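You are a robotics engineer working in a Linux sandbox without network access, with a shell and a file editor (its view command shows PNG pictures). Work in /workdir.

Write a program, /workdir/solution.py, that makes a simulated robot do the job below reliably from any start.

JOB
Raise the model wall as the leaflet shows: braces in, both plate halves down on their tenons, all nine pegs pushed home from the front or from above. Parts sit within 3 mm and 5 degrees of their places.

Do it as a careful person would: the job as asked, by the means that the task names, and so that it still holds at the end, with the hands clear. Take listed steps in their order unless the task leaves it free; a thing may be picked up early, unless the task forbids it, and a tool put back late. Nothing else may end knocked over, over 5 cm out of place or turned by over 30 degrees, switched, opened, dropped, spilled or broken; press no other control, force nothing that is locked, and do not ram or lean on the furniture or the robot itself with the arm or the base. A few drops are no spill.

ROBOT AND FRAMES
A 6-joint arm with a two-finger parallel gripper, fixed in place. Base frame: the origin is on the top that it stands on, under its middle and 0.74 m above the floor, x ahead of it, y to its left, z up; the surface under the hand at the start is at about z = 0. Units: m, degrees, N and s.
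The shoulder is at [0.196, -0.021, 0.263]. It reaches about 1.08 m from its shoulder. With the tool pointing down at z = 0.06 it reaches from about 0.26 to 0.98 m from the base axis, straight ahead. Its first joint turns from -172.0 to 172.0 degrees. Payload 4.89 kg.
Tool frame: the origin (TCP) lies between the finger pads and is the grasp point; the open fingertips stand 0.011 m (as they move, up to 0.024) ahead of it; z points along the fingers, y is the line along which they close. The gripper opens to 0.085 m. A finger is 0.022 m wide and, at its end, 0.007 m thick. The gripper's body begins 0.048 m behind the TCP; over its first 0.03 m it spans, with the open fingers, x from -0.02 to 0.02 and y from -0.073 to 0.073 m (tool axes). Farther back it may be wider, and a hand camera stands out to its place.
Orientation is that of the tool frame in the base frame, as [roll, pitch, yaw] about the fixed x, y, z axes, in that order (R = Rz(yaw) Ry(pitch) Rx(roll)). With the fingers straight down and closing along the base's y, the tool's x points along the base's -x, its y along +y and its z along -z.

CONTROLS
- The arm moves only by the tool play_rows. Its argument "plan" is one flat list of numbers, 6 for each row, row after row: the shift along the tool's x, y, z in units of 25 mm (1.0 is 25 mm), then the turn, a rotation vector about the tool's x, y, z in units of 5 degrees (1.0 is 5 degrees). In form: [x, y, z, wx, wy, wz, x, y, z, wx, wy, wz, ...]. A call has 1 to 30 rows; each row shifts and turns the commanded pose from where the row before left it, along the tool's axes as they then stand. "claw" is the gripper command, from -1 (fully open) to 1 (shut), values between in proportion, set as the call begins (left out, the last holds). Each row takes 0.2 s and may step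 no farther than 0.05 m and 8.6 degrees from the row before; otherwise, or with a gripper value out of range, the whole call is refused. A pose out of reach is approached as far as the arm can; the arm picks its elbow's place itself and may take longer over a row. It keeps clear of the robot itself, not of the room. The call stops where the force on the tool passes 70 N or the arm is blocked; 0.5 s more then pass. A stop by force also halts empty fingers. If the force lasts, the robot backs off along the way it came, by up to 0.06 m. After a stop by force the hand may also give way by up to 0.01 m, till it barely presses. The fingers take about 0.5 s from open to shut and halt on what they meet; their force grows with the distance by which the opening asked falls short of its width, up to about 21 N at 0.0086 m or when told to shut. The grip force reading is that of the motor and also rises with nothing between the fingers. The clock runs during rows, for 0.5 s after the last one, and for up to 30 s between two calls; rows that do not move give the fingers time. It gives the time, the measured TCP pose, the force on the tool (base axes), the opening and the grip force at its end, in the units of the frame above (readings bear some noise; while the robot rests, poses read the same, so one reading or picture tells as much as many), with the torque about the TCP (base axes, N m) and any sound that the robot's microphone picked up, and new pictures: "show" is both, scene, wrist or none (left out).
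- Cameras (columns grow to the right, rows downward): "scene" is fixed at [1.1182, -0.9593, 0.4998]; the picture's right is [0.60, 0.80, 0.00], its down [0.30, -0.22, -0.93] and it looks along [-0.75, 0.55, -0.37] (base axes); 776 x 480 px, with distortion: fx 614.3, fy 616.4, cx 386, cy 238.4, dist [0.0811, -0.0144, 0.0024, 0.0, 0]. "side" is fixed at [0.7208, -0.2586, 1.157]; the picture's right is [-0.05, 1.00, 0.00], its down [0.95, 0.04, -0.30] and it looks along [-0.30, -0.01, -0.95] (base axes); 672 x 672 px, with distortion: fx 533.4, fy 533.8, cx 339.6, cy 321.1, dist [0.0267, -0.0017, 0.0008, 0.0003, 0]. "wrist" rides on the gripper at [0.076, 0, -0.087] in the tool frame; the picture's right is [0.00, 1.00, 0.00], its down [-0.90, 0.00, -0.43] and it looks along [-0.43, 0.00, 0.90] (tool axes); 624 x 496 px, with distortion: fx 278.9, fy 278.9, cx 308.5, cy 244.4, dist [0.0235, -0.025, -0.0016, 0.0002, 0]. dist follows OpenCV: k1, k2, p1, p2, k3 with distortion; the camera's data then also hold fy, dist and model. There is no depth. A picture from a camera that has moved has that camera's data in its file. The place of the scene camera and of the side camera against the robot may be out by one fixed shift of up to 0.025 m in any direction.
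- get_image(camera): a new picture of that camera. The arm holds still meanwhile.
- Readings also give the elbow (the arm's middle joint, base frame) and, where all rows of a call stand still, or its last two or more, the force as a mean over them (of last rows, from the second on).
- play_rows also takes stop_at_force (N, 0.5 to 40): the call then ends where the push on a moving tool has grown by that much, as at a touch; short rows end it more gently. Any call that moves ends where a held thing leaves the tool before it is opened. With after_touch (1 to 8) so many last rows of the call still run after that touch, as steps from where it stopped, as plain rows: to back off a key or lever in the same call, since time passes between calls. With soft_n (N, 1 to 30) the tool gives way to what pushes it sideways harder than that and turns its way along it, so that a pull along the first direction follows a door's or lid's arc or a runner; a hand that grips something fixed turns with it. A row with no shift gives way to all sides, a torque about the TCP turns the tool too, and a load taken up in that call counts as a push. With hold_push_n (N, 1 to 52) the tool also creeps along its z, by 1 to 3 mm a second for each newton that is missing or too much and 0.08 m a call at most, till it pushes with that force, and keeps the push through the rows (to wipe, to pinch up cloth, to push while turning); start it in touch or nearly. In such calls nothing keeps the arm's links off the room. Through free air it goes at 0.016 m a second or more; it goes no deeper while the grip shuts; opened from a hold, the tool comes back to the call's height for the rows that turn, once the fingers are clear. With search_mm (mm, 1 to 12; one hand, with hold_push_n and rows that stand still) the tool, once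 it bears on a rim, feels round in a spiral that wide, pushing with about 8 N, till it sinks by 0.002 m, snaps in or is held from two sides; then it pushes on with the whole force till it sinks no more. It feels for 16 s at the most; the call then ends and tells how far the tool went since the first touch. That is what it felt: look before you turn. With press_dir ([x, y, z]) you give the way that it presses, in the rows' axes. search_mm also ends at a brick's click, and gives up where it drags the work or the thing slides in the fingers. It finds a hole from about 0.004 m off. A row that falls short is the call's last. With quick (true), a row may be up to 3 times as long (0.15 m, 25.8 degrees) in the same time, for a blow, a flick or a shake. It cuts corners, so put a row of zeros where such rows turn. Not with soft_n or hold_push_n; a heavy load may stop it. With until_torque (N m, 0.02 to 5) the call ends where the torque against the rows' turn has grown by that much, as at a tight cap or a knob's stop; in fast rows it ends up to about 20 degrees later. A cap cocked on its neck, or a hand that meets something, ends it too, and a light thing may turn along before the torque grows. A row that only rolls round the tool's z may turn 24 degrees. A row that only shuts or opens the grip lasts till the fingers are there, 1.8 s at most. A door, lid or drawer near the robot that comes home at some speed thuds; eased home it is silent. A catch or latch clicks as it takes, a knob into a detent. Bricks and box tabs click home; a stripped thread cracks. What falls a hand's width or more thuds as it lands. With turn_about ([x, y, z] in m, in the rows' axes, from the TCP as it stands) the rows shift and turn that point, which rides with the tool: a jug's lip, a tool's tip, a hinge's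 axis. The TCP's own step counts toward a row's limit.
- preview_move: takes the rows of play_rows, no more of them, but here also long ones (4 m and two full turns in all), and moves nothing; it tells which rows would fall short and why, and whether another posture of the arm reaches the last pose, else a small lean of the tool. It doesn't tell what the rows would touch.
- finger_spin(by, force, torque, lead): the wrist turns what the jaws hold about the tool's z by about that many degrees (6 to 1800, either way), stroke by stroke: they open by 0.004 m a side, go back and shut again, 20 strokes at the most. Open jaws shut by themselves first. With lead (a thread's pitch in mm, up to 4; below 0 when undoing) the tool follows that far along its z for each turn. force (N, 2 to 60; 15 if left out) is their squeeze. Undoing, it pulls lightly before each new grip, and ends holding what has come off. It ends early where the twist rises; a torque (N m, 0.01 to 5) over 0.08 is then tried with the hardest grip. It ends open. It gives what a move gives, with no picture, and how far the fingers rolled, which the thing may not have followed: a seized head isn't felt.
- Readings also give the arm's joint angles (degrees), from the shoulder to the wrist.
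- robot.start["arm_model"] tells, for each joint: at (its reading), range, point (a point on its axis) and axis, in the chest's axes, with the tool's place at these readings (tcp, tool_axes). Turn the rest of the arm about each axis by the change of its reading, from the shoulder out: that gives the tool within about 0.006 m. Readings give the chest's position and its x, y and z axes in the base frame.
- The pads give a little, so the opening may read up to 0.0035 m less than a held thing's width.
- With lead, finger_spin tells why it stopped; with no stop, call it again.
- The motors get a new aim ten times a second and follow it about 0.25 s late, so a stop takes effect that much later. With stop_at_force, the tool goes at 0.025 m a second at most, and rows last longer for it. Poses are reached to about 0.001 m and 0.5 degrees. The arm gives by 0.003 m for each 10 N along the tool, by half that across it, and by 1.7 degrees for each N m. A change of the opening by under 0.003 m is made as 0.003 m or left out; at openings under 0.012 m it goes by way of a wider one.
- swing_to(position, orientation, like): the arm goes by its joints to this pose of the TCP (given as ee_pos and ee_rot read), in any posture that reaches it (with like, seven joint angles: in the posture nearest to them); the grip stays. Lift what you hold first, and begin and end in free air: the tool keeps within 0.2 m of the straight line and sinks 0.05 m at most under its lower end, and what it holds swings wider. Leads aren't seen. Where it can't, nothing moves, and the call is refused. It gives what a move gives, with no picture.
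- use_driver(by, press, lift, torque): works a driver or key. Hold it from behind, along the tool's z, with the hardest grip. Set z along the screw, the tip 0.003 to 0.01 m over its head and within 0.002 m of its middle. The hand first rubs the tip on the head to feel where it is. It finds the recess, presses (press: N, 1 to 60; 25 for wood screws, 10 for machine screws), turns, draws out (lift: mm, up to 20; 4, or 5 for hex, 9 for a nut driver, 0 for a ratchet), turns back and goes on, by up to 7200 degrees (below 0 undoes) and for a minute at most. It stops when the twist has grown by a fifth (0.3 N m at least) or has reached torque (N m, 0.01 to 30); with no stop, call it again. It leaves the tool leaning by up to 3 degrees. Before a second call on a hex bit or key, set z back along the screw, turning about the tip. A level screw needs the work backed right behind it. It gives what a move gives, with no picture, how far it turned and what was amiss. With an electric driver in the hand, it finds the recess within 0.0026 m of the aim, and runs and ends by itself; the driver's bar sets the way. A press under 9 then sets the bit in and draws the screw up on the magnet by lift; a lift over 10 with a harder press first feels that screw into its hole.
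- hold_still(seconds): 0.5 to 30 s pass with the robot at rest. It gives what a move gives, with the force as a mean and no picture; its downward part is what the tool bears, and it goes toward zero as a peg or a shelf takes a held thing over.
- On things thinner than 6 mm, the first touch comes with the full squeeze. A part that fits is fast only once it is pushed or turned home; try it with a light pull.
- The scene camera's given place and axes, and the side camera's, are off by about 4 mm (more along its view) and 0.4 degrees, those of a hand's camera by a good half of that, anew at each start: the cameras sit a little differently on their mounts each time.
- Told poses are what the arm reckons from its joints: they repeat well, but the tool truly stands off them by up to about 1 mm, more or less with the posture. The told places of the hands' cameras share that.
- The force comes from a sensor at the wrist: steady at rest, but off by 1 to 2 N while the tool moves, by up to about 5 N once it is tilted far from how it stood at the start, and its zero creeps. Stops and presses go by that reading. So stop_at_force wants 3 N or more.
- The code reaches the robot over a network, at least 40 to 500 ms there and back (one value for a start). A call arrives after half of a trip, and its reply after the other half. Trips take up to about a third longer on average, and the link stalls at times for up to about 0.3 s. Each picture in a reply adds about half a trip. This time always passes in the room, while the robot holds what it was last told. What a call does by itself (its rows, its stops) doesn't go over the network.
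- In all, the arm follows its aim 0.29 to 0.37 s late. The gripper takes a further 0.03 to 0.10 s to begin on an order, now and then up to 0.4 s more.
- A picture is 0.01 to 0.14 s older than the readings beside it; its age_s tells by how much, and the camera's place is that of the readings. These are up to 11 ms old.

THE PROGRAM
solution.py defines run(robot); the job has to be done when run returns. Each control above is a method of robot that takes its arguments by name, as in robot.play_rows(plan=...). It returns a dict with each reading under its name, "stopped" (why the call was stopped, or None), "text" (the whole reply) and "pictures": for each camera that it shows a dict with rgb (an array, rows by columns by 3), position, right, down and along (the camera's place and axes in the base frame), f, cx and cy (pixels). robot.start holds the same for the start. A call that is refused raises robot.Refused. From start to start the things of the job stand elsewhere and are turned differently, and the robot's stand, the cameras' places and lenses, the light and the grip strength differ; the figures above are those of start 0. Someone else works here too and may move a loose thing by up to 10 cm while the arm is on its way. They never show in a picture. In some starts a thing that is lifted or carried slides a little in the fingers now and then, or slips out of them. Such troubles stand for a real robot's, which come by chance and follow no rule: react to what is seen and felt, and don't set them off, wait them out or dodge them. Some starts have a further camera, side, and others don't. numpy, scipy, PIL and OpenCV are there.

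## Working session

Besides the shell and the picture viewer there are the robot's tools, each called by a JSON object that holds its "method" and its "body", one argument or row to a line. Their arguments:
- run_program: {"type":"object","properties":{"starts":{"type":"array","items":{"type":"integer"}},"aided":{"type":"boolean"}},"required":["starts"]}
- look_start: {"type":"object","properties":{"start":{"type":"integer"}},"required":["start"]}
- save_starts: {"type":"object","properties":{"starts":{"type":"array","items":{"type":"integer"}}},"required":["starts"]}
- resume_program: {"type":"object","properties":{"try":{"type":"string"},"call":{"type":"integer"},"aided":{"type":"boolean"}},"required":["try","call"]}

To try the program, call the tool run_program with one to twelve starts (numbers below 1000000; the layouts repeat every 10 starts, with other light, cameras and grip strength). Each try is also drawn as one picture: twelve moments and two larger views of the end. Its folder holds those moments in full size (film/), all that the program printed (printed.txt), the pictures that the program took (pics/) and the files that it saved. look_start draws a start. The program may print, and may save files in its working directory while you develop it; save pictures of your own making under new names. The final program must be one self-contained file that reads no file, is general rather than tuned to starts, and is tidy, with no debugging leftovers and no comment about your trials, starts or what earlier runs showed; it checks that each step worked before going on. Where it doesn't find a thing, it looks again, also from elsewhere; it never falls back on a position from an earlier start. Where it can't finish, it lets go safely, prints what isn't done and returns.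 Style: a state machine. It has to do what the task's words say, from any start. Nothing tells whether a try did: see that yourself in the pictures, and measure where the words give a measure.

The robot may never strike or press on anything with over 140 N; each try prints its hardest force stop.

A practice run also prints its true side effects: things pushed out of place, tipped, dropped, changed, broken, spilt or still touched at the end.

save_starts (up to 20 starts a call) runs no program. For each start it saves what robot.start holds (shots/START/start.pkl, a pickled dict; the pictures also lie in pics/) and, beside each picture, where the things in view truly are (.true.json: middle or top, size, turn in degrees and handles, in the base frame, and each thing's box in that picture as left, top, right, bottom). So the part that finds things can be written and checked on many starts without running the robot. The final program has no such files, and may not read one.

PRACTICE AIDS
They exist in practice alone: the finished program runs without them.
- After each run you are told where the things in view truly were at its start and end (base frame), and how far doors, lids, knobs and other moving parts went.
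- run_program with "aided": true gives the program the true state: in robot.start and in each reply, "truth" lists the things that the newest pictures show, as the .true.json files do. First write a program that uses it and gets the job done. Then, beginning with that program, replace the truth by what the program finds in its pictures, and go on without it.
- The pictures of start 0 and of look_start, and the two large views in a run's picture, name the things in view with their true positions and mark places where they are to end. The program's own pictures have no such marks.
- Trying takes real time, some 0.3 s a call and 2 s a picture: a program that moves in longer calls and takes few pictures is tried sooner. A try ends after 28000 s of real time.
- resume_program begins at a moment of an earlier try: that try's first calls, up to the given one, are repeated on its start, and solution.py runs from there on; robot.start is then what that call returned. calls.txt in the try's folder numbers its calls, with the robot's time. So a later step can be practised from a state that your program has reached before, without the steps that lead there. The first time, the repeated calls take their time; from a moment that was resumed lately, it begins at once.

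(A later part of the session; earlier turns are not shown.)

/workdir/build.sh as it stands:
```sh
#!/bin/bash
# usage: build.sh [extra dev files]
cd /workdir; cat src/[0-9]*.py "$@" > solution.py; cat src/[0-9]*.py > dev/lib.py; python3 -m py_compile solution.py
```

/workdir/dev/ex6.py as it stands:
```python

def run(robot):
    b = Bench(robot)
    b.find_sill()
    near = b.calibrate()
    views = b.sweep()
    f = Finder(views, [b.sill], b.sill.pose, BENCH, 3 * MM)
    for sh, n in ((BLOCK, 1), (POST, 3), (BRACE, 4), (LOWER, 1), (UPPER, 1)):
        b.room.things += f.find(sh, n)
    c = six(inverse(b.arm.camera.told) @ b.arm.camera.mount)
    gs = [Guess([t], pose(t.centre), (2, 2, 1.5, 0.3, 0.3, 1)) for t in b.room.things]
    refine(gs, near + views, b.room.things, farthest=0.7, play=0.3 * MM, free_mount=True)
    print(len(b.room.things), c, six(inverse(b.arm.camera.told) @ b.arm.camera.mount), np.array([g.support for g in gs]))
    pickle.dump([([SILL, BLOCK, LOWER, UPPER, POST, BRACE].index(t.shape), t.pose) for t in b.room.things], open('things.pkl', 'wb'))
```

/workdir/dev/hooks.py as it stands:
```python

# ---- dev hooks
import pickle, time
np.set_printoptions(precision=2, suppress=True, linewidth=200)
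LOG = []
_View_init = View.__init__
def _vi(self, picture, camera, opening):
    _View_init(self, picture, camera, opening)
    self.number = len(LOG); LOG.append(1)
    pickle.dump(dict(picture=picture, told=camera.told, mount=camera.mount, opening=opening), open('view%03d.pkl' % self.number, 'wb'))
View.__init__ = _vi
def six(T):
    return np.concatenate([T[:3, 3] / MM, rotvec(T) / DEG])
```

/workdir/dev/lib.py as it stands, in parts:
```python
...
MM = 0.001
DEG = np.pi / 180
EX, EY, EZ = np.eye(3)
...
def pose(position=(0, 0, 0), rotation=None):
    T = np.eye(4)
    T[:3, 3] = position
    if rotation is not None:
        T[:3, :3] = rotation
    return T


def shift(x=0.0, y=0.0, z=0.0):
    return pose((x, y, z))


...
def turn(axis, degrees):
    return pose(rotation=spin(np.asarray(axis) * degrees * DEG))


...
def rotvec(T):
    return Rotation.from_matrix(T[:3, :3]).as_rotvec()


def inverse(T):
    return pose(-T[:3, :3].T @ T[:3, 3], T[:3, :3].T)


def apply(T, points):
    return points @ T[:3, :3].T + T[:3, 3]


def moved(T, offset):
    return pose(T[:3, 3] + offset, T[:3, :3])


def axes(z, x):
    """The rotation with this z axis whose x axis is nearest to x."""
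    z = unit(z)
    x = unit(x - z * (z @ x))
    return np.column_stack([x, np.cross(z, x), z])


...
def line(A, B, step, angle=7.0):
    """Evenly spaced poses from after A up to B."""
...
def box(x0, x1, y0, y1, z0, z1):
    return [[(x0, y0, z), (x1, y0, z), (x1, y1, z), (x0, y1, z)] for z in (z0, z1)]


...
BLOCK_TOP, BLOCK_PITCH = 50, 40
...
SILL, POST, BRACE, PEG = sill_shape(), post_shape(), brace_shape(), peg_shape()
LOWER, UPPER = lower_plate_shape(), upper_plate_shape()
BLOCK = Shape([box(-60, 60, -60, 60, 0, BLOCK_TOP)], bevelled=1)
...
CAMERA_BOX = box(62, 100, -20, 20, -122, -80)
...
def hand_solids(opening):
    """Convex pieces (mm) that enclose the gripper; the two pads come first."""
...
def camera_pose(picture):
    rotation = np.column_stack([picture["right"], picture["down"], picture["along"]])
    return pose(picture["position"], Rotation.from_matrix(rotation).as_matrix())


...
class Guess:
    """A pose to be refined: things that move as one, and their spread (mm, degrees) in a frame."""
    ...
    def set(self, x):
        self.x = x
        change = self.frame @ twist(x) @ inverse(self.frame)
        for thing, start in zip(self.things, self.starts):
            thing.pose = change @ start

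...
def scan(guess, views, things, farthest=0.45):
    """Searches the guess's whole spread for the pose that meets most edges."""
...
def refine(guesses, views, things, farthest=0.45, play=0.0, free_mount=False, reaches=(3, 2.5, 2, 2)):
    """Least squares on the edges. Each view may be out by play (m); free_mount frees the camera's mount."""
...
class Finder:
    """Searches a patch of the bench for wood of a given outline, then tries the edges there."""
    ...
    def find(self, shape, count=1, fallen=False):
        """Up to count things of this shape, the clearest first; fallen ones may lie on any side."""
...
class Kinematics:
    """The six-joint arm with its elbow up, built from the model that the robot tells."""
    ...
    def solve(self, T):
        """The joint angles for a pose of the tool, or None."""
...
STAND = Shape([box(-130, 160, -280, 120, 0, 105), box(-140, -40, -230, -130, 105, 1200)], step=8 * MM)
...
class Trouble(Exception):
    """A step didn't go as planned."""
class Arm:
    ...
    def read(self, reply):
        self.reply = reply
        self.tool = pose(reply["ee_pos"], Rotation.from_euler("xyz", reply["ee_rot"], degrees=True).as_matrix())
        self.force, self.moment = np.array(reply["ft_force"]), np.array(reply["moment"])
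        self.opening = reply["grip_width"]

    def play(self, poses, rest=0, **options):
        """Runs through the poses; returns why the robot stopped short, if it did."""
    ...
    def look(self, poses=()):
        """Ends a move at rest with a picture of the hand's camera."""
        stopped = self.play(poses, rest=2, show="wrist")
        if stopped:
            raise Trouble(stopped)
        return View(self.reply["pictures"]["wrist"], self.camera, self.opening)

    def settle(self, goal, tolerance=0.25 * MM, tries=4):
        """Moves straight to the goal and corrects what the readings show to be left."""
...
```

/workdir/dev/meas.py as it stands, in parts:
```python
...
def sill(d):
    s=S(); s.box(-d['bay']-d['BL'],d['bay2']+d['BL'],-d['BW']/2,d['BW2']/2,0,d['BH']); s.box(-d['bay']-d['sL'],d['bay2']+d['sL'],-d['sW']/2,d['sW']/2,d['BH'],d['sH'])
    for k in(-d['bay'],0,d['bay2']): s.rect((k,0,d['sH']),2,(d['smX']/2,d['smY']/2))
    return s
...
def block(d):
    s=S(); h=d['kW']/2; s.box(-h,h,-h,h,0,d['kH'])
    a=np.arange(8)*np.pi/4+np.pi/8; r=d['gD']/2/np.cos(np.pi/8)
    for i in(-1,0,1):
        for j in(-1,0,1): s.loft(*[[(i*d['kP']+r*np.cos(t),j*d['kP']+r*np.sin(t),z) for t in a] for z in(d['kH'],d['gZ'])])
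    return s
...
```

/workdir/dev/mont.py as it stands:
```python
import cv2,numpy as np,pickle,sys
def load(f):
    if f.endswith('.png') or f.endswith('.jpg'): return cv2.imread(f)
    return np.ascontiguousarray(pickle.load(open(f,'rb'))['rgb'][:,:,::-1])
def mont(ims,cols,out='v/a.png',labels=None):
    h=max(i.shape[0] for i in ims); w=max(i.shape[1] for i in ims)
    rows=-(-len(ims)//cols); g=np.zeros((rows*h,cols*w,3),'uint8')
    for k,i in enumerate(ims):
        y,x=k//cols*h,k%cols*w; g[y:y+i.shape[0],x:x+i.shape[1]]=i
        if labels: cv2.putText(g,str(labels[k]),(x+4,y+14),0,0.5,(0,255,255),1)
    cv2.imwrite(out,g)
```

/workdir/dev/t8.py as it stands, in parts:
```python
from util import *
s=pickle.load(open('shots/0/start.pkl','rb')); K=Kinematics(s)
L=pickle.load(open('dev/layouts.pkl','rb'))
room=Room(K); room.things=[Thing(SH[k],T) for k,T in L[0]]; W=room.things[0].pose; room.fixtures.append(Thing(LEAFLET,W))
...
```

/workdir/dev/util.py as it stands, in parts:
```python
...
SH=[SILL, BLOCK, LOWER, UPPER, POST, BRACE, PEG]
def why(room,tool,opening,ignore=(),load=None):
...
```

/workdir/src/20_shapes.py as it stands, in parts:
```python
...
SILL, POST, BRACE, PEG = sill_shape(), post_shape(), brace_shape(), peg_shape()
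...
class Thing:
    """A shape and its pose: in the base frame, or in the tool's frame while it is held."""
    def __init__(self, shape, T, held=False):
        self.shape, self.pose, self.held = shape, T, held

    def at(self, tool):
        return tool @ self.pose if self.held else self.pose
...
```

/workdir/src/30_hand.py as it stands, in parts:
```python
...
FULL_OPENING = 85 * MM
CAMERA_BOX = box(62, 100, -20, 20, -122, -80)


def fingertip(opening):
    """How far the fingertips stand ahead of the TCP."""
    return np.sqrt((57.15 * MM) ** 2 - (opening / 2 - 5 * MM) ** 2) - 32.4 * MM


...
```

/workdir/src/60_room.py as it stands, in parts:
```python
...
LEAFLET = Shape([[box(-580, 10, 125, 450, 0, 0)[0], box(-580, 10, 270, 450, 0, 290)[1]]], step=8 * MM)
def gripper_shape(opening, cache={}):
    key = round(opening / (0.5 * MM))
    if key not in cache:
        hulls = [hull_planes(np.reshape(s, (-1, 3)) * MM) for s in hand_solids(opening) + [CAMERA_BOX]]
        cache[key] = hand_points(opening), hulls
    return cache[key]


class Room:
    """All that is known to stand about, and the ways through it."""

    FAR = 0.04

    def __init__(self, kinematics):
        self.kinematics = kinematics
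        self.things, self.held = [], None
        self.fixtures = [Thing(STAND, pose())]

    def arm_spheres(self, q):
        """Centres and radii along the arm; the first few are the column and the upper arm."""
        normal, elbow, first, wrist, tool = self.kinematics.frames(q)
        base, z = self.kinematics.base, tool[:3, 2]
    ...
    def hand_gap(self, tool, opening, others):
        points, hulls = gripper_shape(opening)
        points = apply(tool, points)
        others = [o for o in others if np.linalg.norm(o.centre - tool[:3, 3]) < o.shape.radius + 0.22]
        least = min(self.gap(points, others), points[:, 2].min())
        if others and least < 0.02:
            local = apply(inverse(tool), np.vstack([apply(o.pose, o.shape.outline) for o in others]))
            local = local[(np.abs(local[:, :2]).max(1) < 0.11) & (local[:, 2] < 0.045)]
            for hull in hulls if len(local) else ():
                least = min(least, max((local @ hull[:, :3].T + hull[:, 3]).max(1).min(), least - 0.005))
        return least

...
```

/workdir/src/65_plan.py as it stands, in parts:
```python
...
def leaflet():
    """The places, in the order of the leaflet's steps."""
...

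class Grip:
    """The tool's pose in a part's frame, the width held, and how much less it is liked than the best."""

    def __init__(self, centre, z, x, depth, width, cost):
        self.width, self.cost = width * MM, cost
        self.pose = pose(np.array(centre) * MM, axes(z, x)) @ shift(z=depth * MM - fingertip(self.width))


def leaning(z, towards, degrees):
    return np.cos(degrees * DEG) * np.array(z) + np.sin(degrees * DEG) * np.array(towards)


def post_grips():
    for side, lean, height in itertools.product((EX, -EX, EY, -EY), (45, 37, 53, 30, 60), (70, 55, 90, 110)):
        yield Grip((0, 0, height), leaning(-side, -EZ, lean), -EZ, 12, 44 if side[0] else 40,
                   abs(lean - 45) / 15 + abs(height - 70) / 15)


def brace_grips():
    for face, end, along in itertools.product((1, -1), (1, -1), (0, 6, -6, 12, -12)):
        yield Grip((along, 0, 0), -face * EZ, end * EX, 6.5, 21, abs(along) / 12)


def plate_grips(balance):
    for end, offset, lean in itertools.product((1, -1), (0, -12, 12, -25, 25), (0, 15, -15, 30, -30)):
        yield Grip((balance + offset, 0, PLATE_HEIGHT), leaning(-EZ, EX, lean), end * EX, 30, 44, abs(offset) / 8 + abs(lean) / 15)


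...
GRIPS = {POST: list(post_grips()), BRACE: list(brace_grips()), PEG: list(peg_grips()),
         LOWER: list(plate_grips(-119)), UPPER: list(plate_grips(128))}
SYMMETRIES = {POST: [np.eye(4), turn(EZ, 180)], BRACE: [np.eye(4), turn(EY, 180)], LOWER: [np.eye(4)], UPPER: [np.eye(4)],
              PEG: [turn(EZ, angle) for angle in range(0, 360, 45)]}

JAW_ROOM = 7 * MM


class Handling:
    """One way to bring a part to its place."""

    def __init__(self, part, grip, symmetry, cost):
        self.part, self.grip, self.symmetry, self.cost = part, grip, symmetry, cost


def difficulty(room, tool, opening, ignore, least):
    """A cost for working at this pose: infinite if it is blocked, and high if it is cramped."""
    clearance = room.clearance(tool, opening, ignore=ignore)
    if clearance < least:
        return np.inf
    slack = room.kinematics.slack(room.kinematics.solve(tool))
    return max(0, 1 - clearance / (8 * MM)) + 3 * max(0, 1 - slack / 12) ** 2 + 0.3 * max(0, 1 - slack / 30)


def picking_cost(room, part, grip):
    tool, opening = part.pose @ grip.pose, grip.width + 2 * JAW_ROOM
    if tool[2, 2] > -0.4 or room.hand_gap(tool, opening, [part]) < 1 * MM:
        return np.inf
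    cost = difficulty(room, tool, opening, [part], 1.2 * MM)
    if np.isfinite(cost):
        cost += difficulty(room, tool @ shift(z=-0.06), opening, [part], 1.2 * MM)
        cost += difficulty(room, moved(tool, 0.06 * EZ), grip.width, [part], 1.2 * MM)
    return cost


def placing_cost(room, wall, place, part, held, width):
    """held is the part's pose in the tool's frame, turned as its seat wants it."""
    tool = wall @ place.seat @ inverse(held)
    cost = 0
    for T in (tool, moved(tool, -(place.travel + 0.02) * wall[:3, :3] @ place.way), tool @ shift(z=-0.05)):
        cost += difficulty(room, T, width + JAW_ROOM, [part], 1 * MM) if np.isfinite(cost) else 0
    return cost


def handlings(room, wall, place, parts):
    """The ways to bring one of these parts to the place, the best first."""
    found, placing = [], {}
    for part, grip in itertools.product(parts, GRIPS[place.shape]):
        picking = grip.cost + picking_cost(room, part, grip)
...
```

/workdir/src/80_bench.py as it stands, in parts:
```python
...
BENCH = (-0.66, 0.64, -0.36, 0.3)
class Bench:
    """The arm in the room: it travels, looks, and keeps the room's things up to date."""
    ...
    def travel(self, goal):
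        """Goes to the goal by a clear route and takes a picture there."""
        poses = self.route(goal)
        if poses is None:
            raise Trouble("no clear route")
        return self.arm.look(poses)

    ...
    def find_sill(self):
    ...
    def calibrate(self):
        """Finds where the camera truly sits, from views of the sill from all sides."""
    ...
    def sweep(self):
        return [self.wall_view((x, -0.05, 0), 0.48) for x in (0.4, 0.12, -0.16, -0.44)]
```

```bash
cd /workdir && python3 - <<'EOF'
p='/workdir/src/65_plan.py'; s=open(p).read()
a=s.index('class Handling')
s=s[:a]+'''class Handling:
    """One way to bring a part to a place."""

    def __init__(self, place, part, grip, symmetry, cost):
        self.place, self.part, self.grip, self.symmetry, self.cost = place, part, grip, symmetry, cost


class Planner:
    """Chooses which part goes where next, and how it is held."""

    def __init__(self, room, wall):
        self.room, self.wall = room, wall

    def difficulty(self, poses, opening, part):
        """A cost for working at these poses: infinite if one is blocked, and high if they are cramped."""
        cost, kinematics = 0.0, self.room.kinematics
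        for tool in poses:
            clearance = self.room.clearance(tool, opening, ignore=[part])
            if clearance < 1 * MM:
                return np.inf
            slack = kinematics.slack(kinematics.solve(tool))
            cost = max(cost, max(0, 1 - clearance / (8 * MM)) + 4 * max(0, 1 - slack / 12) ** 2 + 0.6 * max(0, 1 - slack / 30))
        return cost

    def picking(self, part, grip):
        tool, opening = part.pose @ grip.pose, grip.width + 2 * JAW_ROOM
        lowest = apply(tool, gripper_shape(grip.width)[0])[:, 2].min() - apply(part.pose, part.shape.corners)[:, 2].min()
        if tool[2, 2] > -0.4 or lowest < 1.5 * MM or self.room.hand_gap(tool, opening, [part]) < 1 * MM:
            return np.inf
        return self.difficulty([tool, tool @ shift(z=-0.06), moved(tool, 0.06 * EZ)], opening, part)

    def placing(self, place, part, tool_in_part, width):
        tool = self.wall @ place.seat @ tool_in_part
        before = moved(tool, -(place.travel + 0.012) * self.wall[:3, :3] @ place.way)
        return self.difficulty([tool, before, tool @ shift(z=-0.05)], width + JAW_ROOM, part)

    def best(self, place, parts):
        """The best way to bring one of these parts to the place, or None."""
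        best, bound, placings = None, np.inf, {}
        for grip, part in itertools.product(sorted(GRIPS[place.shape], key=lambda g: g.cost), parts):
            cost = grip.cost + 1.5 * part.misses.count(grip)
            cost += self.picking(part, grip) if cost < bound else 0
            for symmetry in SYMMETRIES[place.shape]:
                if cost < bound:
                    key = (np.round(symmetry @ grip.pose, 4) + 0.0).tobytes()
                    if key not in placings:
                        placings[key] = self.placing(place, part, symmetry @ grip.pose, grip.width)
                    if cost + placings[key] < bound:
                        bound = cost + placings[key]
                        best = Handling(place, part, grip, symmetry, bound)
        return best

    def first(self, places, parts):
        """The handling to begin with so that the other parts can still be fetched and set."""
        known = {}

        def outlook(places, parts):
            if not places or not parts:
                return 0.0, None
            if (places, parts) not in known:
                options = [(1e4, None)]
                for place, part in itertools.product(places, parts):
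                    handling = self.best(place, [part])
                    if handling:
                        lying, part.pose = part.pose, self.wall @ place.seat
                        options.append((handling.cost ** 2 + outlook(places - {place}, parts - {part})[0] * 0.99, handling))
                        part.pose = lying
                known[places, parts] = min(options, key=lambda option: option[0])
            return known[places, parts]

        return outlook(frozenset(places), frozenset(parts))[1]

'''
open(p,'w').write(s)
p='/workdir/src/20_shapes.py'; s=open(p).read()
s=s.replace("        self.shape, self.pose, self.held = shape, T, held\n","        self.shape, self.pose, self.held = shape, T, held\n        self.misses = []\n")
open(p,'w').write(s)
p='/workdir/src/60_room.py'; s=open(p).read()
s=s.replace("    FAR = 0.04\n","    FAR = 0.04\n    LEVEL = -3 * MM  # The arm may reckon the bench's top to be this low.\n").replace("points[:, 2].min())","points[:, 2].min() - self.LEVEL)")
open(p,'w').write(s)
EOF
./build.sh dev/hooks.py dev/ex6.py; cat > dev/t3.py <<'EOF'
from util import *
s=pickle.load(open('shots/0/start.pkl','rb')); K=Kinematics(s)
L=pickle.load(open('dev/layouts.pkl','rb'))
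for lay in map(int,sys.argv[1:]):
    room=Room(K); room.things=[Thing(SH[k],T) for k,T in L[lay]]; W=room.things[0].pose; B=room.things[1].pose
    room.things+=[Thing(PEG,B@shift(i*.04,j*.04,.05)) for i in(-1,0,1) for j in (-1,0,1)]
    room.fixtures.append(Thing(LEAFLET,W)); pl=Planner(room,W)
    used=[]; out=[]; t0=time.time(); P=leaflet()
    while P:
        p=P[0]; parts=[t for t in room.things if t.shape is p.shape and t not in used]
        h=pl.first([x for x in P if x.shape is POST],parts) if p.shape is POST else pl.best(p,parts)
        if not h: out.append(p.name+' NONE'); P.remove(p); continue
        p=h.place; P.remove(p); used.append(h.part); T=W@p.seat@h.symmetry@h.grip.pose; G=h.part.pose@h.grip.pose; Tw=inverse(W)@T
        out.append(f"{p.name[:2]}{p.name[-1]} {h.cost:.1f}"+(f" s{K.slack(K.solve(G)):.0f}/{K.slack(K.solve(T)):.0f} z{np.round(Tw[:3,2]*10).astype(int).tolist()}".replace(', ',',') if p.shape is POST else ''))
        h.part.pose=W@p.seat
    print('layout',lay,round(time.time()-t0),' | '.join(out))
EOF
export OMP_NUM_THREADS=1 OPENBLAS_NUM_THREADS=1; python3 dev/t3.py 0 1 2 3 4 5 6 7 8 9
```

```text
layout 0 8 rit 1.4 s25/9 z[7,0,-7] | mit 3.7 s30/2 z[7,0,-7] | let 3.4 s30/24 z[-6,0,-8] | br1 0.9 | br2 0.9 | br3 1.0 | br4 1.4 | lof 0.0 | upf 0.3 | pe1 1.8 | pe2 1.9 | pe3 1.9 | pe4 2.0 | pe5 2.1 | pe6 2.2 | pe7 2.7 | pe8 2.7 | pe9 3.0
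layout 1 9 let 0.9 s31/27 z[-7,0,-7] | rit 0.4 s36/16 z[7,0,-7] | mit 2.3 s32/6 z[-7,0,-7] | br1 0.8 | br2 0.8 | br3 0.9 | br4 0.9 | lof 0.0 | upf 0.2 | pe1 1.3 | pe2 1.4 | pe3 1.6 | pe4 1.5 | pe5 1.8 | pe6 1.9 | pe7 1.9 | pe8 2.0 | pe9 2.7
layout 2 9 let 0.5 s22/27 z[-7,0,-7] | mit 2.4 s33/10 z[-9,0,-5] | rit 0.4 s31/16 z[7,0,-7] | br1 0.7 | br2 0.7 | brace 3 NONE | brace 4 NONE | lof 0.0 | upf 0.2 | pe1 1.3 | pe2 1.4 | pe3 1.5 | pe4 1.5 | pe5 1.8 | pe6 1.9 | pe7 1.9 | pe8 1.9 | pe9 2.3
layout 3 7 let 0.3 s23/27 z[-7,0,-7] | mit 2.4 s36/10 z[-9,0,-5] | rit 0.3 s36/16 z[7,0,-7] | br1 0.6 | br2 0.7 | br3 1.1 | br4 1.4 | lof 0.0 | upf 0.2 | pe1 1.4 | pe2 1.8 | pe3 1.9 | pe4 1.9 | pe5 1.9 | pe6 2.0 | pe7 2.5 | pe8 2.7 | pe9 2.8
layout 4 8 rit 0.3 s33/17 z[7,0,-7] | let 0.6 s27/24 z[-7,0,-7] | mit 1.7 s30/6 z[-7,0,-7] | br1 0.7 | br2 0.8 | br3 0.9 | br4 1.3 | lof 0.0 | upf 0.2 | pe1 1.1 | pe2 1.2 | pe3 1.3 | pe4 1.2 | pe5 1.3 | pe6 1.3 | pe7 1.3 | pe8 1.4 | pe9 1.8
layout 5 8 rit 0.1 s36/27 z[-7,0,-7] | mit 0.4 s33/12 z[7,0,-7] | let 1.8 s31/6 z[7,0,-7] | br1 0.5 | br2 0.7 | br3 0.8 | br4 0.9 | lof 0.0 | upf 0.2 | pe1 1.2 | pe2 1.4 | pe3 1.3 | pe4 1.3 | pe5 1.4 | pe6 1.4 | pe7 1.6 | pe8 1.7 | pe9 1.9
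layout 6 5 let 0.2 s32/27 z[-7,0,-7] | middle post NONE | right post NONE | br1 0.9 | br2 0.4 | br3 0.4 | br4 0.6 | lof 0.0 | upf 0.2 | pe1 1.5 | pe2 1.8 | pe3 1.9 | pe4 1.9 | pe5 1.9 | pe6 2.1 | pe7 2.4 | pe8 2.7 | pe9 2.8
layout 7 8 let 1.1 s19/27 z[-7,0,-7] | mit 2.4 s34/10 z[-9,0,-5] | rit 0.3 s33/16 z[7,0,-7] | br1 0.8 | br2 0.7 | br3 0.7 | br4 0.9 | lof 0.0 | upf 0.2 | pe1 1.6 | pe2 1.9 | pe3 1.9 | pe4 1.9 | pe5 2.0 | pe6 2.1 | pe7 2.7 | pe8 2.7 | pe9 2.9
layout 8 9 let 0.2 s34/24 z[-7,0,-7] | rit 0.3 s35/17 z[7,0,-7] | mit 1.7 s37/6 z[-7,0,-7] | br1 0.6 | br2 0.9 | br3 1.0 | brace 4 NONE | lof 0.0 | upf 0.2 | pe1 1.1 | pe2 1.2 | pe3 1.2 | pe4 1.3 | pe5 1.3 | pe6 1.3 | pe7 1.4 | pe8 1.4 | pe9 1.8
layout 9 8 rit 0.4 s38/16 z[7,0,-7] | let 0.3 s22/27 z[-7,0,-7] | mit 2.4 s33/6 z[-7,0,-7] | br1 0.8 | br2 0.7 | br3 0.9 | brace 4 NONE | lof 0.0 | upf 0.2 | pe1 1.4 | pe2 1.5 | pe3 1.8 | pe4 1.9 | pe5 1.9 | pe6 1.9 | pe7 2.0 | pe8 2.1 | pe9 2.7
```

```bash
cd /workdir && cat > dev/t8.py <<'EOF'
from util import *
s=pickle.load(open('shots/0/start.pkl','rb')); K=Kinematics(s)
L=pickle.load(open('dev/layouts.pkl','rb'))
for lay in (2,8,9):
    room=Room(K); room.things=[Thing(SH[k],T) for k,T in L[lay]]; W=room.things[0].pose; room.fixtures.append(Thing(LEAFLET,W)); pl=Planner(room,W)
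    P=leaflet()
    for t,p in zip([t for t in room.things if t.shape is POST],P): t.pose=W@p.seat
    for t in room.things:
        if t.shape is BRACE and min(pl.picking(t,g) for g in GRIPS[BRACE])>5:
            for g in GRIPS[BRACE][:10:5]:
                T=t.pose@g.pose; print(lay,apply(inverse(W),t.centre),[why(room,X,.035,[t])[1:] for X in (T,T@shift(z=-.06))])
room=Room(K); room.things=[Thing(SH[k],T) for k,T in L[6]]; W=room.things[0].pose; room.fixtures.append(Thing(LEAFLET,W)); pl=Planner(room,W)
for t in room.things:
    if t.shape is POST: print(t.centre,[why(room,t.pose@GRIPS[POST][k].pose,o,[t])[1:] for k in (20,32) for o in (.058,.05)])
EOF
export OMP_NUM_THREADS=1 OPENBLAS_NUM_THREADS=1; python3 dev/t8.py | sed 's/np.float64//g'; python3 - <<'EOF'
import sys; sys.path.insert(0,'dev')
from util import *
im=cv2.imread('start0/pics/000_scene.png'); print(im.shape)
ims=[]
for i in (0,3,6,9,12,17):
    s=pickle.load(open(f'shots/{i}/start.pkl','rb')); p=s['pictures']['scene']
    T=pose(s['ee_pos'],Rotation.from_euler('xyz',s['ee_rot'],degrees=True).as_matrix())
    pr=lambda P: cv2.projectPoints(apply(inverse(camera_pose(p))@T,P).reshape(-1,1,3),np.zeros(3),np.zeros(3),np.array([[p['f'],0,p['cx']],[0,p['fy'],p['cy']],[0,0,1]]),np.array(p['dist'],float))[0].reshape(-1,2)
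    c=pr(np.array([[0,0,-.06]]))[0].astype(int); x0,y0=max(c[0]-70,0),max(c[1]-70,0)
    im=np.ascontiguousarray(p['rgb'][y0:y0+140,x0:x0+140,::-1]); im=cv2.resize((255*(im/255.)**.55).astype(np.uint8),None,fx=4,fy=4,interpolation=cv2.INTER_CUBIC)
    for so in hand_solids(.085)+[CAMERA_BOX]:
        h=cv2.convexHull(((pr(np.reshape(so,(-1,3))*MM)-(x0,y0))*4+1.5).astype(np.int32)); cv2.polylines(im,[h],True,(0,255,0))
    ims.append(im)
mont(ims,3)
EOF
```

```text
2 [ 0.441 -0.096  0.008] [((-8.0), [((-8.0), 'hand-block'), ((5.6), 'hand-brace')]), ((13.0), [((13.0), 'hand-block'), (40.0, 'hand-brace')])]
2 [ 0.441 -0.096  0.008] [((-8.0), [((-8.0), 'hand-block'), ((5.6), 'hand-brace')]), ((13.0), [((13.0), 'hand-block'), (40.0, 'hand-brace')])]
2 [ 0.22  -0.085  0.008] [((-5.0), [((-5.0), 'hand-post'), ((0.3), 'hand-sill')]), ((-4.9), [((-4.9), 'hand-post'), ((28.5), 'hand-sill')])]
2 [ 0.22  -0.085  0.008] [((-5.0), [((-5.0), 'hand-post'), ((0.3), 'hand-sill')]), ((-4.9), [((-4.9), 'hand-post'), ((28.5), 'hand-sill')])]
8 [ 0.218 -0.088  0.008] [((-2.5), [((-2.5), 'hand-post'), ((2.4), 'hand-sill')]), ((-2.3), [((-2.3), 'hand-post'), ((30.4), 'hand-sill')])]
8 [ 0.218 -0.088  0.008] [((-2.5), [((-2.5), 'hand-post'), ((2.4), 'hand-sill')]), ((-2.3), [((-2.3), 'hand-post'), ((30.4), 'hand-sill')])]
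9 [ 0.225 -0.087  0.008] [((-3.7), [((-3.7), 'hand-post'), ((2.3), 'hand-sill')]), ((-3.8), [((-3.8), 'hand-post'), ((30.2), 'hand-sill')])]
9 [ 0.225 -0.087  0.008] [((-3.7), [((-3.7), 'hand-post'), ((2.3), 'hand-sill')]), ((-3.8), [((-3.8), 'hand-post'), ((30.2), 'hand-sill')])]
[ 0.518 -0.204  0.02 ] [((8.4), [((8.4), 'hand-block'), ((8.4), 'hand-brace')]), ((7.2), [((7.2), 'hand-block'), ((7.2), 'hand-brace')]), ((9.2), [((9.2), 'hand-block'), ((9.2), 'hand-brace')]), ((7.7), [((7.7), 'hand-block'), ((7.7), 'hand-brace')])]
[ 0.531 -0.431  0.02 ] [((-4.1), [((-4.1), 'hand-post'), ((8.4), 'hand-block')]), ((-0.8), [((-0.8), 'hand-post'), ((7.3), 'hand-block')]), ((-0.7), [((-0.7), 'hand-post'), ((9.2), 'hand-block')]), ((-0.4), [((-0.4), 'hand-post'), ((7.8), 'hand-block')])]
[ 0.457 -0.428  0.02 ] [((-4.1), [((-4.1), 'hand-post'), ((8.3), 'hand-block')]), ((-0.9), [((-0.9), 'hand-post'), ((7.1), 'hand-block')]), ((-1.0), [((-1.0), 'hand-post'), ((9.1), 'hand-block')]), ((-0.5), [((-0.5), 'hand-post'), ((7.6), 'hand-block')])]
(480, 776, 3)
```

View /workdir/v/a.png

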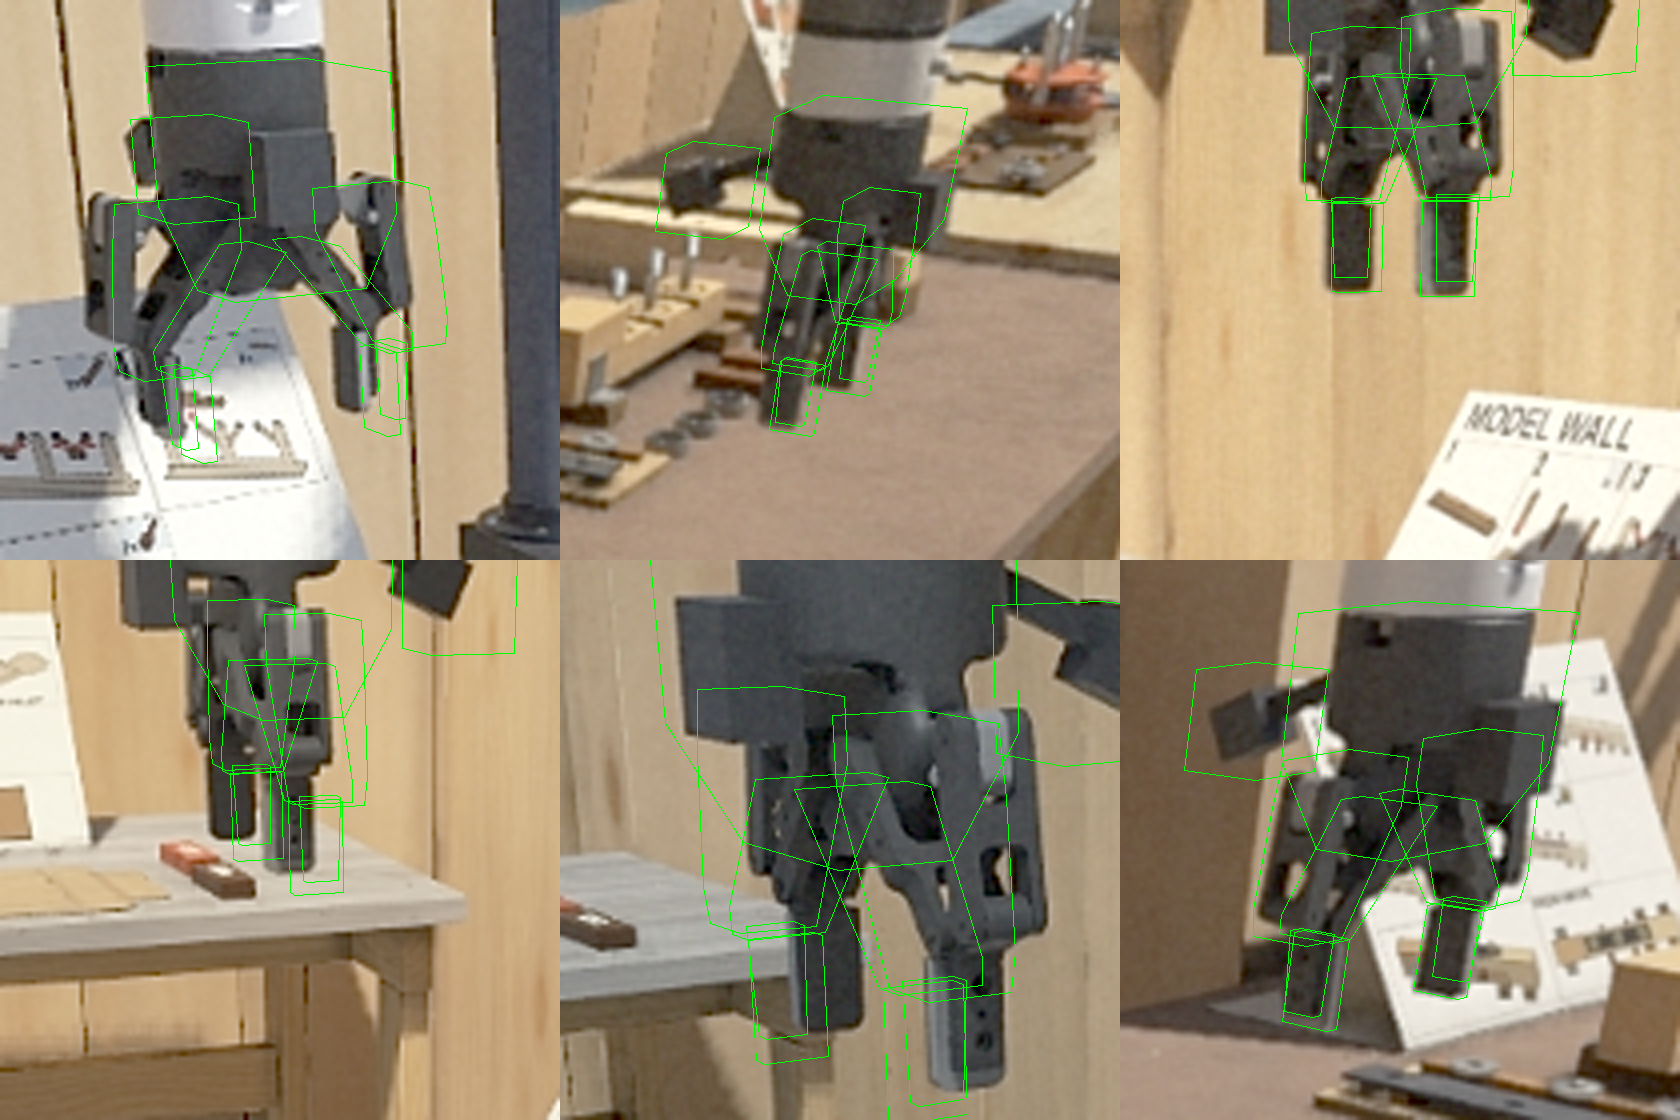

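```bash
cd /workdir && python3 - <<'EOF'
p='/workdir/src/30_hand.py'; s=open(p).read()
s=s.replace("CAMERA_BOX = box(62, 100, -20, 20, -122, -80)\n","FITTINGS = [box(58, 98, -16, 16, -122, -80), box(-62, -30, -18, 18, -130, -82)]\n").replace("[CAMERA_BOX]","FITTINGS")
open(p,'w').write(s)
p='/workdir/src/60_room.py'; s=open(p).read()
s=s.replace("[CAMERA_BOX]","FITTINGS")
open(p,'w').write(s)
p='/workdir/src/65_plan.py'; s=open(p).read()
a=s.index('class Grip:'); b=s.index('def leaning')
s=s[:a]+'''class Grip:
    """The tool's pose in a part's frame, the width held, and how much less it is liked than the best.

    With a roll, the hand leans sideways to take the part, which then turns to lie flat on the pads.
    """

    def __init__(self, centre, z, x, depth, width, cost, roll=0):
        self.width, self.cost = width * MM, cost
        middle, back = pose(np.array(centre) * MM, axes(z, x)), shift(z=depth * MM - fingertip(self.width))
        self.pose, self.taking = middle @ back, middle @ turn(EX, roll) @ back


'''+s[b:]
a=s.index('def post_grips'); b=s.index('def plate_grips')
s=s[:a]+'''def post_grips():
    for side, lean, height, depth in itertools.product((EX, -EX, EY, -EY), (45, 37, 53, 30, 60, 22), (70, 55, 90, 110), (12, 4)):
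        yield Grip((0, 0, height), leaning(-side, -EZ, lean), -EZ, depth, 44 if side[0] else 40,
                   abs(lean - 45) / 15 + abs(height - 70) / 15 + (12 - depth) / 8)


def brace_grips():
    for face, end, along, roll in itertools.product((1, -1), (1, -1), (0, 6, -6, 12, -12), (0, 7, -7, 14, -14)):
        yield Grip((along, 0, 0), -face * EZ, end * EX, 6.5 - abs(roll) * 0.28, 21, abs(along) / 12 + abs(roll) / 5, roll)


'''+s[b:]
s=s.replace("JAW_ROOM = 7 * MM\n","JAW_ROOMS = {14 * MM: 0, 9 * MM: 0.4, 5.5 * MM: 1.2}  # How much wider than a part the jaws may open, and the cost.\n")
s=s.replace('''    def __init__(self, place, part, grip, symmetry, cost):
        self.place, self.part, self.grip, self.symmetry, self.cost = place, part, grip, symmetry, cost
''','''    def __init__(self, place, part, grip, opening, symmetry, cost):
        self.place, self.part, self.grip, self.opening = place, part, grip, opening
        self.symmetry, self.cost = symmetry, cost
''')
a=s.index('    def picking'); b=s.index('    def placing')
s=s[:a]+'''    def picking(self, part, grip):
        """The cost of taking the part by this grip, and how far to open for it."""
        tool = part.pose @ grip.taking
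        lowest = apply(tool, gripper_shape(grip.width)[0])[:, 2].min() - apply(part.pose, part.shape.corners)[:, 2].min()
        options = [(np.inf, 0.0)]
        for room, cost in JAW_ROOMS.items():
            opening = grip.width + room
            if tool[2, 2] < -0.4 and lowest > 1 * MM and cost < min(options)[0] and self.room.hand_gap(tool, opening, [part]) > 0.5 * MM:
                options.append((cost + self.difficulty([tool, tool @ shift(z=-0.06), moved(tool, 0.06 * EZ)], opening, part), opening))
        return min(options)

'''+s[b:]
s=s.replace("width + JAW_ROOM, part","width + 7 * MM, part")
s=s.replace('''            cost += self.picking(part, grip) if cost < bound else 0
''','''            picking, opening = self.picking(part, grip) if cost < bound else (np.inf, 0)
            cost += picking
''').replace("Handling(place, part, grip, symmetry, bound)","Handling(place, part, grip, opening, symmetry, bound)")
open(p,'w').write(s)
EOF
./build.sh dev/hooks.py dev/ex6.py; export OMP_NUM_THREADS=1 OPENBLAS_NUM_THREADS=1; python3 dev/t3.py 0 2 6 8 9 | cut -c1-200
```

```text
layout 0 20 rit 1.4 s25/9 z[7,0,-7] | mit 3.7 s30/2 z[7,0,-7] | let 2.0 s31/23 z[-6,0,-8] | br1 0.9 | br2 0.9 | br3 1.0 | br4 1.4 | lof 0.0 | upf 0.3 | pe1 1.8 | pe2 1.9 | pe3 1.9 | pe4 2.0 | pe5 2.1 
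layout 2 23 let 0.5 s22/27 z[-7,0,-7] | mit 2.4 s33/10 z[-9,0,-5] | rit 0.4 s31/16 z[7,0,-7] | br1 0.7 | br2 0.7 | br3 2.8 | br4 3.7 | lof 0.0 | upf 0.2 | pe1 1.3 | pe2 1.4 | pe3 1.5 | pe4 1.5 | pe5 1
layout 6 20 let 2.4 s44/26 z[-8,0,-6] | mit 2.4 s29/10 z[-9,0,-5] | rit 0.3 s32/16 z[7,0,-7] | br1 0.9 | br2 0.8 | br3 0.9 | br4 1.0 | lof 0.0 | upf 0.2 | pe1 1.5 | pe2 1.8 | pe3 1.9 | pe4 1.9 | pe5 1
layout 8 21 let 0.2 s34/24 z[-7,0,-7] | rit 0.3 s35/17 z[7,0,-7] | mit 1.7 s37/6 z[-7,0,-7] | br1 0.6 | br2 0.9 | br3 1.0 | br4 2.6 | lof 0.0 | upf 0.2 | pe1 1.1 | pe2 1.2 | pe3 1.2 | pe4 1.3 | pe5 1.
layout 9 20 rit 0.4 s38/16 z[7,0,-7] | let 0.3 s22/27 z[-7,0,-7] | mit 2.4 s33/6 z[-7,0,-7] | br1 0.8 | br2 0.7 | br3 0.9 | br4 2.7 | lof 0.0 | upf 0.2 | pe1 1.4 | pe2 1.5 | pe3 1.8 | pe4 1.9 | pe5 1.
```

```bash
cd /workdir && cat >> src/80_bench.py <<'EOF'
    def survey(self):
        """Finds the sill, calibrates the camera and finds the loose parts."""
        self.find_sill()
        near, far = self.calibrate(), self.sweep()
        finder = Finder(far, [self.sill], self.sill.pose, BENCH, 3 * MM)
        for shape, count in ((BLOCK, 1), (POST, 3), (BRACE, 4), (LOWER, 1), (UPPER, 1)):
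            self.room.things += finder.find(shape, count)
        guesses = [Guess([thing], pose(thing.centre), (2, 2, 1.5, 0.3, 0.3, 1)) for thing in self.room.things]
        refine(guesses, near + far, self.room.things, farthest=0.7, play=0.3 * MM, free_mount=True)
        self.wall, self.built = self.sill.pose, [self.sill]
        self.block = [thing for thing in self.room.things if thing.shape is BLOCK][0]
        self.room.things += [Thing(PEG, self.block.pose @ pose(np.array([i, j, 0]) * BLOCK_PITCH * MM + BLOCK_TOP * MM * EZ))
                             for i, j in itertools.product((-1, 0, 1), repeat=2)]

    def fit(self, things, views, frame, spread, search=True):
        guess = Guess(things, frame, spread)
        if search:
            scan(guess, views, self.room.things)
        refine([guess], views, self.room.things, farthest=0.35)
        return guess

    def fit_load(self, views, loose=1.0):
        pads = shift(z=fingertip(views[0].opening) - 10 * MM)
        return self.fit([self.room.held], views, pads, (1.5 * loose, 0.5, 1.5 * loose, 0.5, 1.5 * loose, 0.5))

    def fit_wall(self, views, point):
        """Places all that is built as the arm now reckons it, near this point of the wall."""
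        change = self.wall @ inverse(self.sill.pose)
        for thing in self.built:
            thing.pose = change @ thing.pose
        return self.fit(self.built, views, self.wall @ pose(point), (1.5, 1.5, 1.5, 0.15, 0.15, 0.15))

EOF
cat >> dev/hooks.py <<'EOF'
import io
CALLS = [0]
class Counting:
    def __init__(s, r): s.r = r; s.start = r.start; s.Refused = r.Refused
    def __getattr__(s, n):
        f = getattr(s.r, n)
        def g(**k):
            CALLS[0] += 1
            return f(**k)
        return g
def _registry():
    return [SILL, BLOCK, LOWER, UPPER, POST, BRACE, PEG, STAND, LEAFLET] + [g for s in (POST, BRACE, PEG, LOWER, UPPER) for g in GRIPS[s]]
def checkpoint(obj):
    reg = {id(o): k for k, o in enumerate(_registry())}
    class P(pickle.Pickler):
        def persistent_id(s, o): return 'robot' if isinstance(o, Counting) else reg.get(id(o))
    P(open('state%04d.pkl' % CALLS[0], 'wb')).dump(obj)
def restore(path, robot):
    reg = _registry()
    class U(pickle.Unpickler):
        def persistent_load(s, k): return robot if k == 'robot' else reg[k]
        def find_class(s, m, n): return globals()[n] if n in globals() and 'numpy' not in m else super().find_class(m, n)
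    CALLS[0] = int(path[-8:-4])
    return U(open(path, 'rb')).load()
def save_fit(name, views, things):
    reg = _registry()
    pickle.dump(([v.number for v in views], [(reg.index(t.shape), t.pose, t.held) for t in things]), open('fit%03d_%s.pkl' % (views[-1].number, name), 'wb'))
def gx(g): return '%s s%.2f n%d e%s' % (g.x / np.repeat([MM, DEG], 3), g.support, g.samples, g.error / np.repeat([MM, DEG], 3))
EOF
cat > dev/ex7.py <<'EOF'

def job(b, h, places):
    arm, room, part, place = b.arm, b.room, h.part, h.place
    arm.grip(h.opening)
    view = b.travel(part.pose @ h.grip.taking @ shift(z=-0.06))
    if part.shape is PEG:
        pegs = [t for t in room.things if t.shape is PEG and t not in b.built]
        g = b.fit([b.block] + pegs, [view], pose(part.centre), (2, 2, 1.5, 0.2, 0.2, 1))
    else:
        g = b.fit([part], [view], pose(part.centre), (2, 2, 1.5, 0.2, 0.2, 1))
    print(place.name, 'lying', gx(g)); save_fit('lying', [view], room.things)
    goal = part.pose @ h.grip.taking
    s = arm.play(line(arm.aim, goal, 0.005), stop_at_force=6)
    e = inverse(arm.tool) @ goal
    f0 = arm.force
    arm.grip(0)
    print(' approach', s, six(e), 'width', arm.opening, arm.reply['gripper_force'], arm.force - f0)
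    part.pose, part.held, room.held = shift(e[0, 3], 0, e[2, 3]) @ inverse(h.grip.pose) @ inverse(h.symmetry), True, part
    s = arm.play(line(arm.aim, moved(arm.aim, 0.06 * EZ), 0.005), stop_at_force=25)
    view = arm.look()
    print(' held', s, gx(b.fit_load([view])), arm.force - f0); save_fit('held', [view], room.things)
    R = b.wall[:3, :3]; way = R @ place.way
    seat = b.wall @ place.seat
    stand = moved(seat @ inverse(part.pose), -(place.travel + 0.012) * way)
    peeks = {BRACE: [-0.045 * place.way], LOWER: [(0, -.055, .01)], UPPER: [(0, -.055, .01)]}.get(part.shape, [])
    views = [b.travel(moved(stand, R @ p)) for p in peeks]
    views.append(arm.look(line(arm.aim, stand, 0.015)) if peeks else b.travel(stand))
    print(' load', gx(b.fit_load(views)))
    print(' wall', gx(b.fit_wall(views, apply(place.seat, part.shape.centre))))
    D = b.sill.pose
    for host in place.hosts:
        t = host.part
        g = b.fit([t], views, t.pose, (.4, .4, .4, .5, .5, .5), search=False)
        print('  host', gx(g), six(inverse(b.sill.pose @ host.seat) @ t.pose))
    save_fit('stand', views, room.things)
    if len(place.hosts) == 1:
        D = place.hosts[0].part.pose @ inverse(place.hosts[0].seat)
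    elif place.hosts:
        tops = [np.array([x.seat[0, 3] + (0.03 * -x.way[0] if x.shape is BRACE else 0), 0, 0.2]) for x in place.hosts if x.shape is not LOWER]
        offs = np.array([apply(inverse(D) @ x.part.pose @ inverse(x.seat), p) - p for x, p in zip(place.hosts, tops)])
        print('  tops', offs.ravel() / MM)
        D = D @ pose(offs.mean(0) * (1, 1, 0) + (0.0005 * (part.shape is UPPER), 0, 0))
    goal = D @ place.seat @ inverse(part.pose)
    way = D[:3, :3] @ place.way
    entry = place.travel + (0.003 if part.shape is UPPER else 0)
    arm.settle(moved(goal, -(entry + 0.003) * way))
    def state():
        return np.concatenate([R.T @ (arm.tool[:3, 3] - goal[:3, 3]) / MM, R.T @ (arm.force - f0)]).round(1)
    f0 = arm.force; print(' at entry', state(), rotvec(arm.tool @ inverse(goal)) / DEG)
    for k in range(int((entry + 0.003 + 0.007) / 0.002)):
        s = arm.play(line(arm.aim, moved(arm.aim, 0.002 * way), 0.002))
        if np.linalg.norm(arm.force - f0) > 1.5 or k % 4 == 0: print('   ', state(), s or '')
        if np.linalg.norm(arm.force - f0) > 22: break
    depth = -(arm.tool[:3, 3] - goal[:3, 3]) @ way
    view = arm.look()
    print(' load', gx(b.fit_load([view])), 'depth', depth / MM); save_fit('in', [view], room.things)
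    if depth > place.travel * 0.7: raise Trouble('stuck')
    arm.play(line(arm.aim, arm.tool, 0.002))
    part.pose, part.held, room.held = arm.tool @ part.pose, False, None
    arm.grip(h.grip.width + 0.008)
    view = arm.look(line(arm.aim, arm.aim @ shift(z=-0.05), 0.01))
    b.built.append(part); place.part = part; place.home = True
    b.fit_wall([view], apply(place.seat, part.shape.centre))
    g = b.fit([part], [view], part.pose, (1, 1, 1, 1, 1, 1))
    print(' after', gx(g), six(inverse(b.sill.pose @ place.seat) @ part.pose)); save_fit('after', [view], room.things)

def run(robot):
    robot = Counting(robot)
    if RESUME:
        b, places = restore(RESUME, robot)
    else:
        b = Bench(robot); b.survey(); places = leaflet()
    planner = Planner(b.room, b.wall)
    for n in range(JOBS):
        checkpoint((b, places))
        todo = [p for p in places if not p.home]
        if not todo: break
        parts = [t for t in b.room.things if t.shape is todo[0].shape and t not in b.built]
        h = planner.first([p for p in todo if p.shape is POST], parts) if todo[0].shape is POST else planner.best(todo[0], parts)
        job(b, h, places)
    checkpoint((b, places))
RESUME = None
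JOBS = 5
EOF
./build.sh dev/hooks.py dev/ex7.py
```

```text
(no output)
```

{"method": "run_program", "body": {
  "starts": [1]
}}

```text
start 1: the program crashed; ended at 40 s after 11 calls; force stops 0; side effects: none; picture: runs/009_start1/film.png
truly, at the start (base frame, m): model post middle [0.527, -0.424, 0.02], turned 91.0 degrees; model post middle [0.439, -0.399, 0.02], turned 83.0 degrees; model post middle [0.544, -0.187, 0.02], turned 86.0 degrees; knee brace middle [0.422, -0.207, 0.009], turned 101.0 degrees; knee brace middle [0.433, -0.062, 0.009], turned 116.0 degrees; knee brace middle [0.539, 0.041, 0.009], turned 80.0 degrees; knee brace middle [0.428, 0.138, 0.009], turned 97.0 degrees; lower plate half middle [0.323, -0.602, 0.024], turned 171.0 degrees; upper plate half middle [0.394, -0.71, 0.024], turned 178.0 degrees; headed peg middle [0.31, 0.12, 0.037], turned 65.0 degrees; headed peg middle [0.274, 0.137, 0.037], turned 65.0 degrees; headed peg middle [0.237, 0.154, 0.037], turned 65.0 degrees; headed peg middle [0.327, 0.156, 0.037], turned 65.0 degrees; headed peg middle [0.29, 0.173, 0.037], turned 65.0 degrees; headed peg middle [0.254, 0.19, 0.037], turned 65.0 degrees; headed peg middle [0.344, 0.192, 0.037], turned 65.0 degrees
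truly, at the end (base frame, m): model post middle [0.527, -0.424, 0.02], turned 91.0 degrees; model post middle [0.439, -0.399, 0.02], turned 83.0 degrees; model post middle [0.544, -0.187, 0.02], turned 86.0 degrees; knee brace middle [0.422, -0.207, 0.009], turned 101.0 degrees; knee brace middle [0.433, -0.062, 0.009], turned 116.0 degrees; knee brace middle [0.539, 0.041, 0.009], turned 80.0 degrees; knee brace middle [0.428, 0.138, 0.009], turned 97.0 degrees; lower plate half middle [0.323, -0.602, 0.024], turned 171.0 degrees; upper plate half middle [0.394, -0.71, 0.024], turned 178.0 degrees; headed peg middle [0.31, 0.12, 0.037], turned 65.0 degrees; headed peg middle [0.274, 0.137, 0.037], turned 65.0 degrees; headed peg middle [0.237, 0.154, 0.037], turned 65.0 degrees; headed peg middle [0.327, 0.156, 0.037], turned 65.0 degrees; headed peg middle [0.29, 0.173, 0.037], turned 65.0 degrees; headed peg middle [0.254, 0.19, 0.037], turned 65.0 degrees; headed peg middle [0.344, 0.192, 0.037], turned 65.0 degrees
Traceback (most recent call last):
  File "solution.py", line 1345, in run
    checkpoint((b, places))
    ~~~~~~~~~~^^^^^^^^^^^^^
  File "solution.py", line 1259, in checkpoint
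    P(open('state%04d.pkl' % CALLS[0], 'wb')).dump(obj)
    ~~~~~~~~~~~~~~~~~~~~~~~~~~~~~~~~~~~~~~~~~~~~~~^^^^^
_pickle.PicklingError: Can't pickle <class '<run_path>.Bench'>: import of module '<run_path>' failed
```

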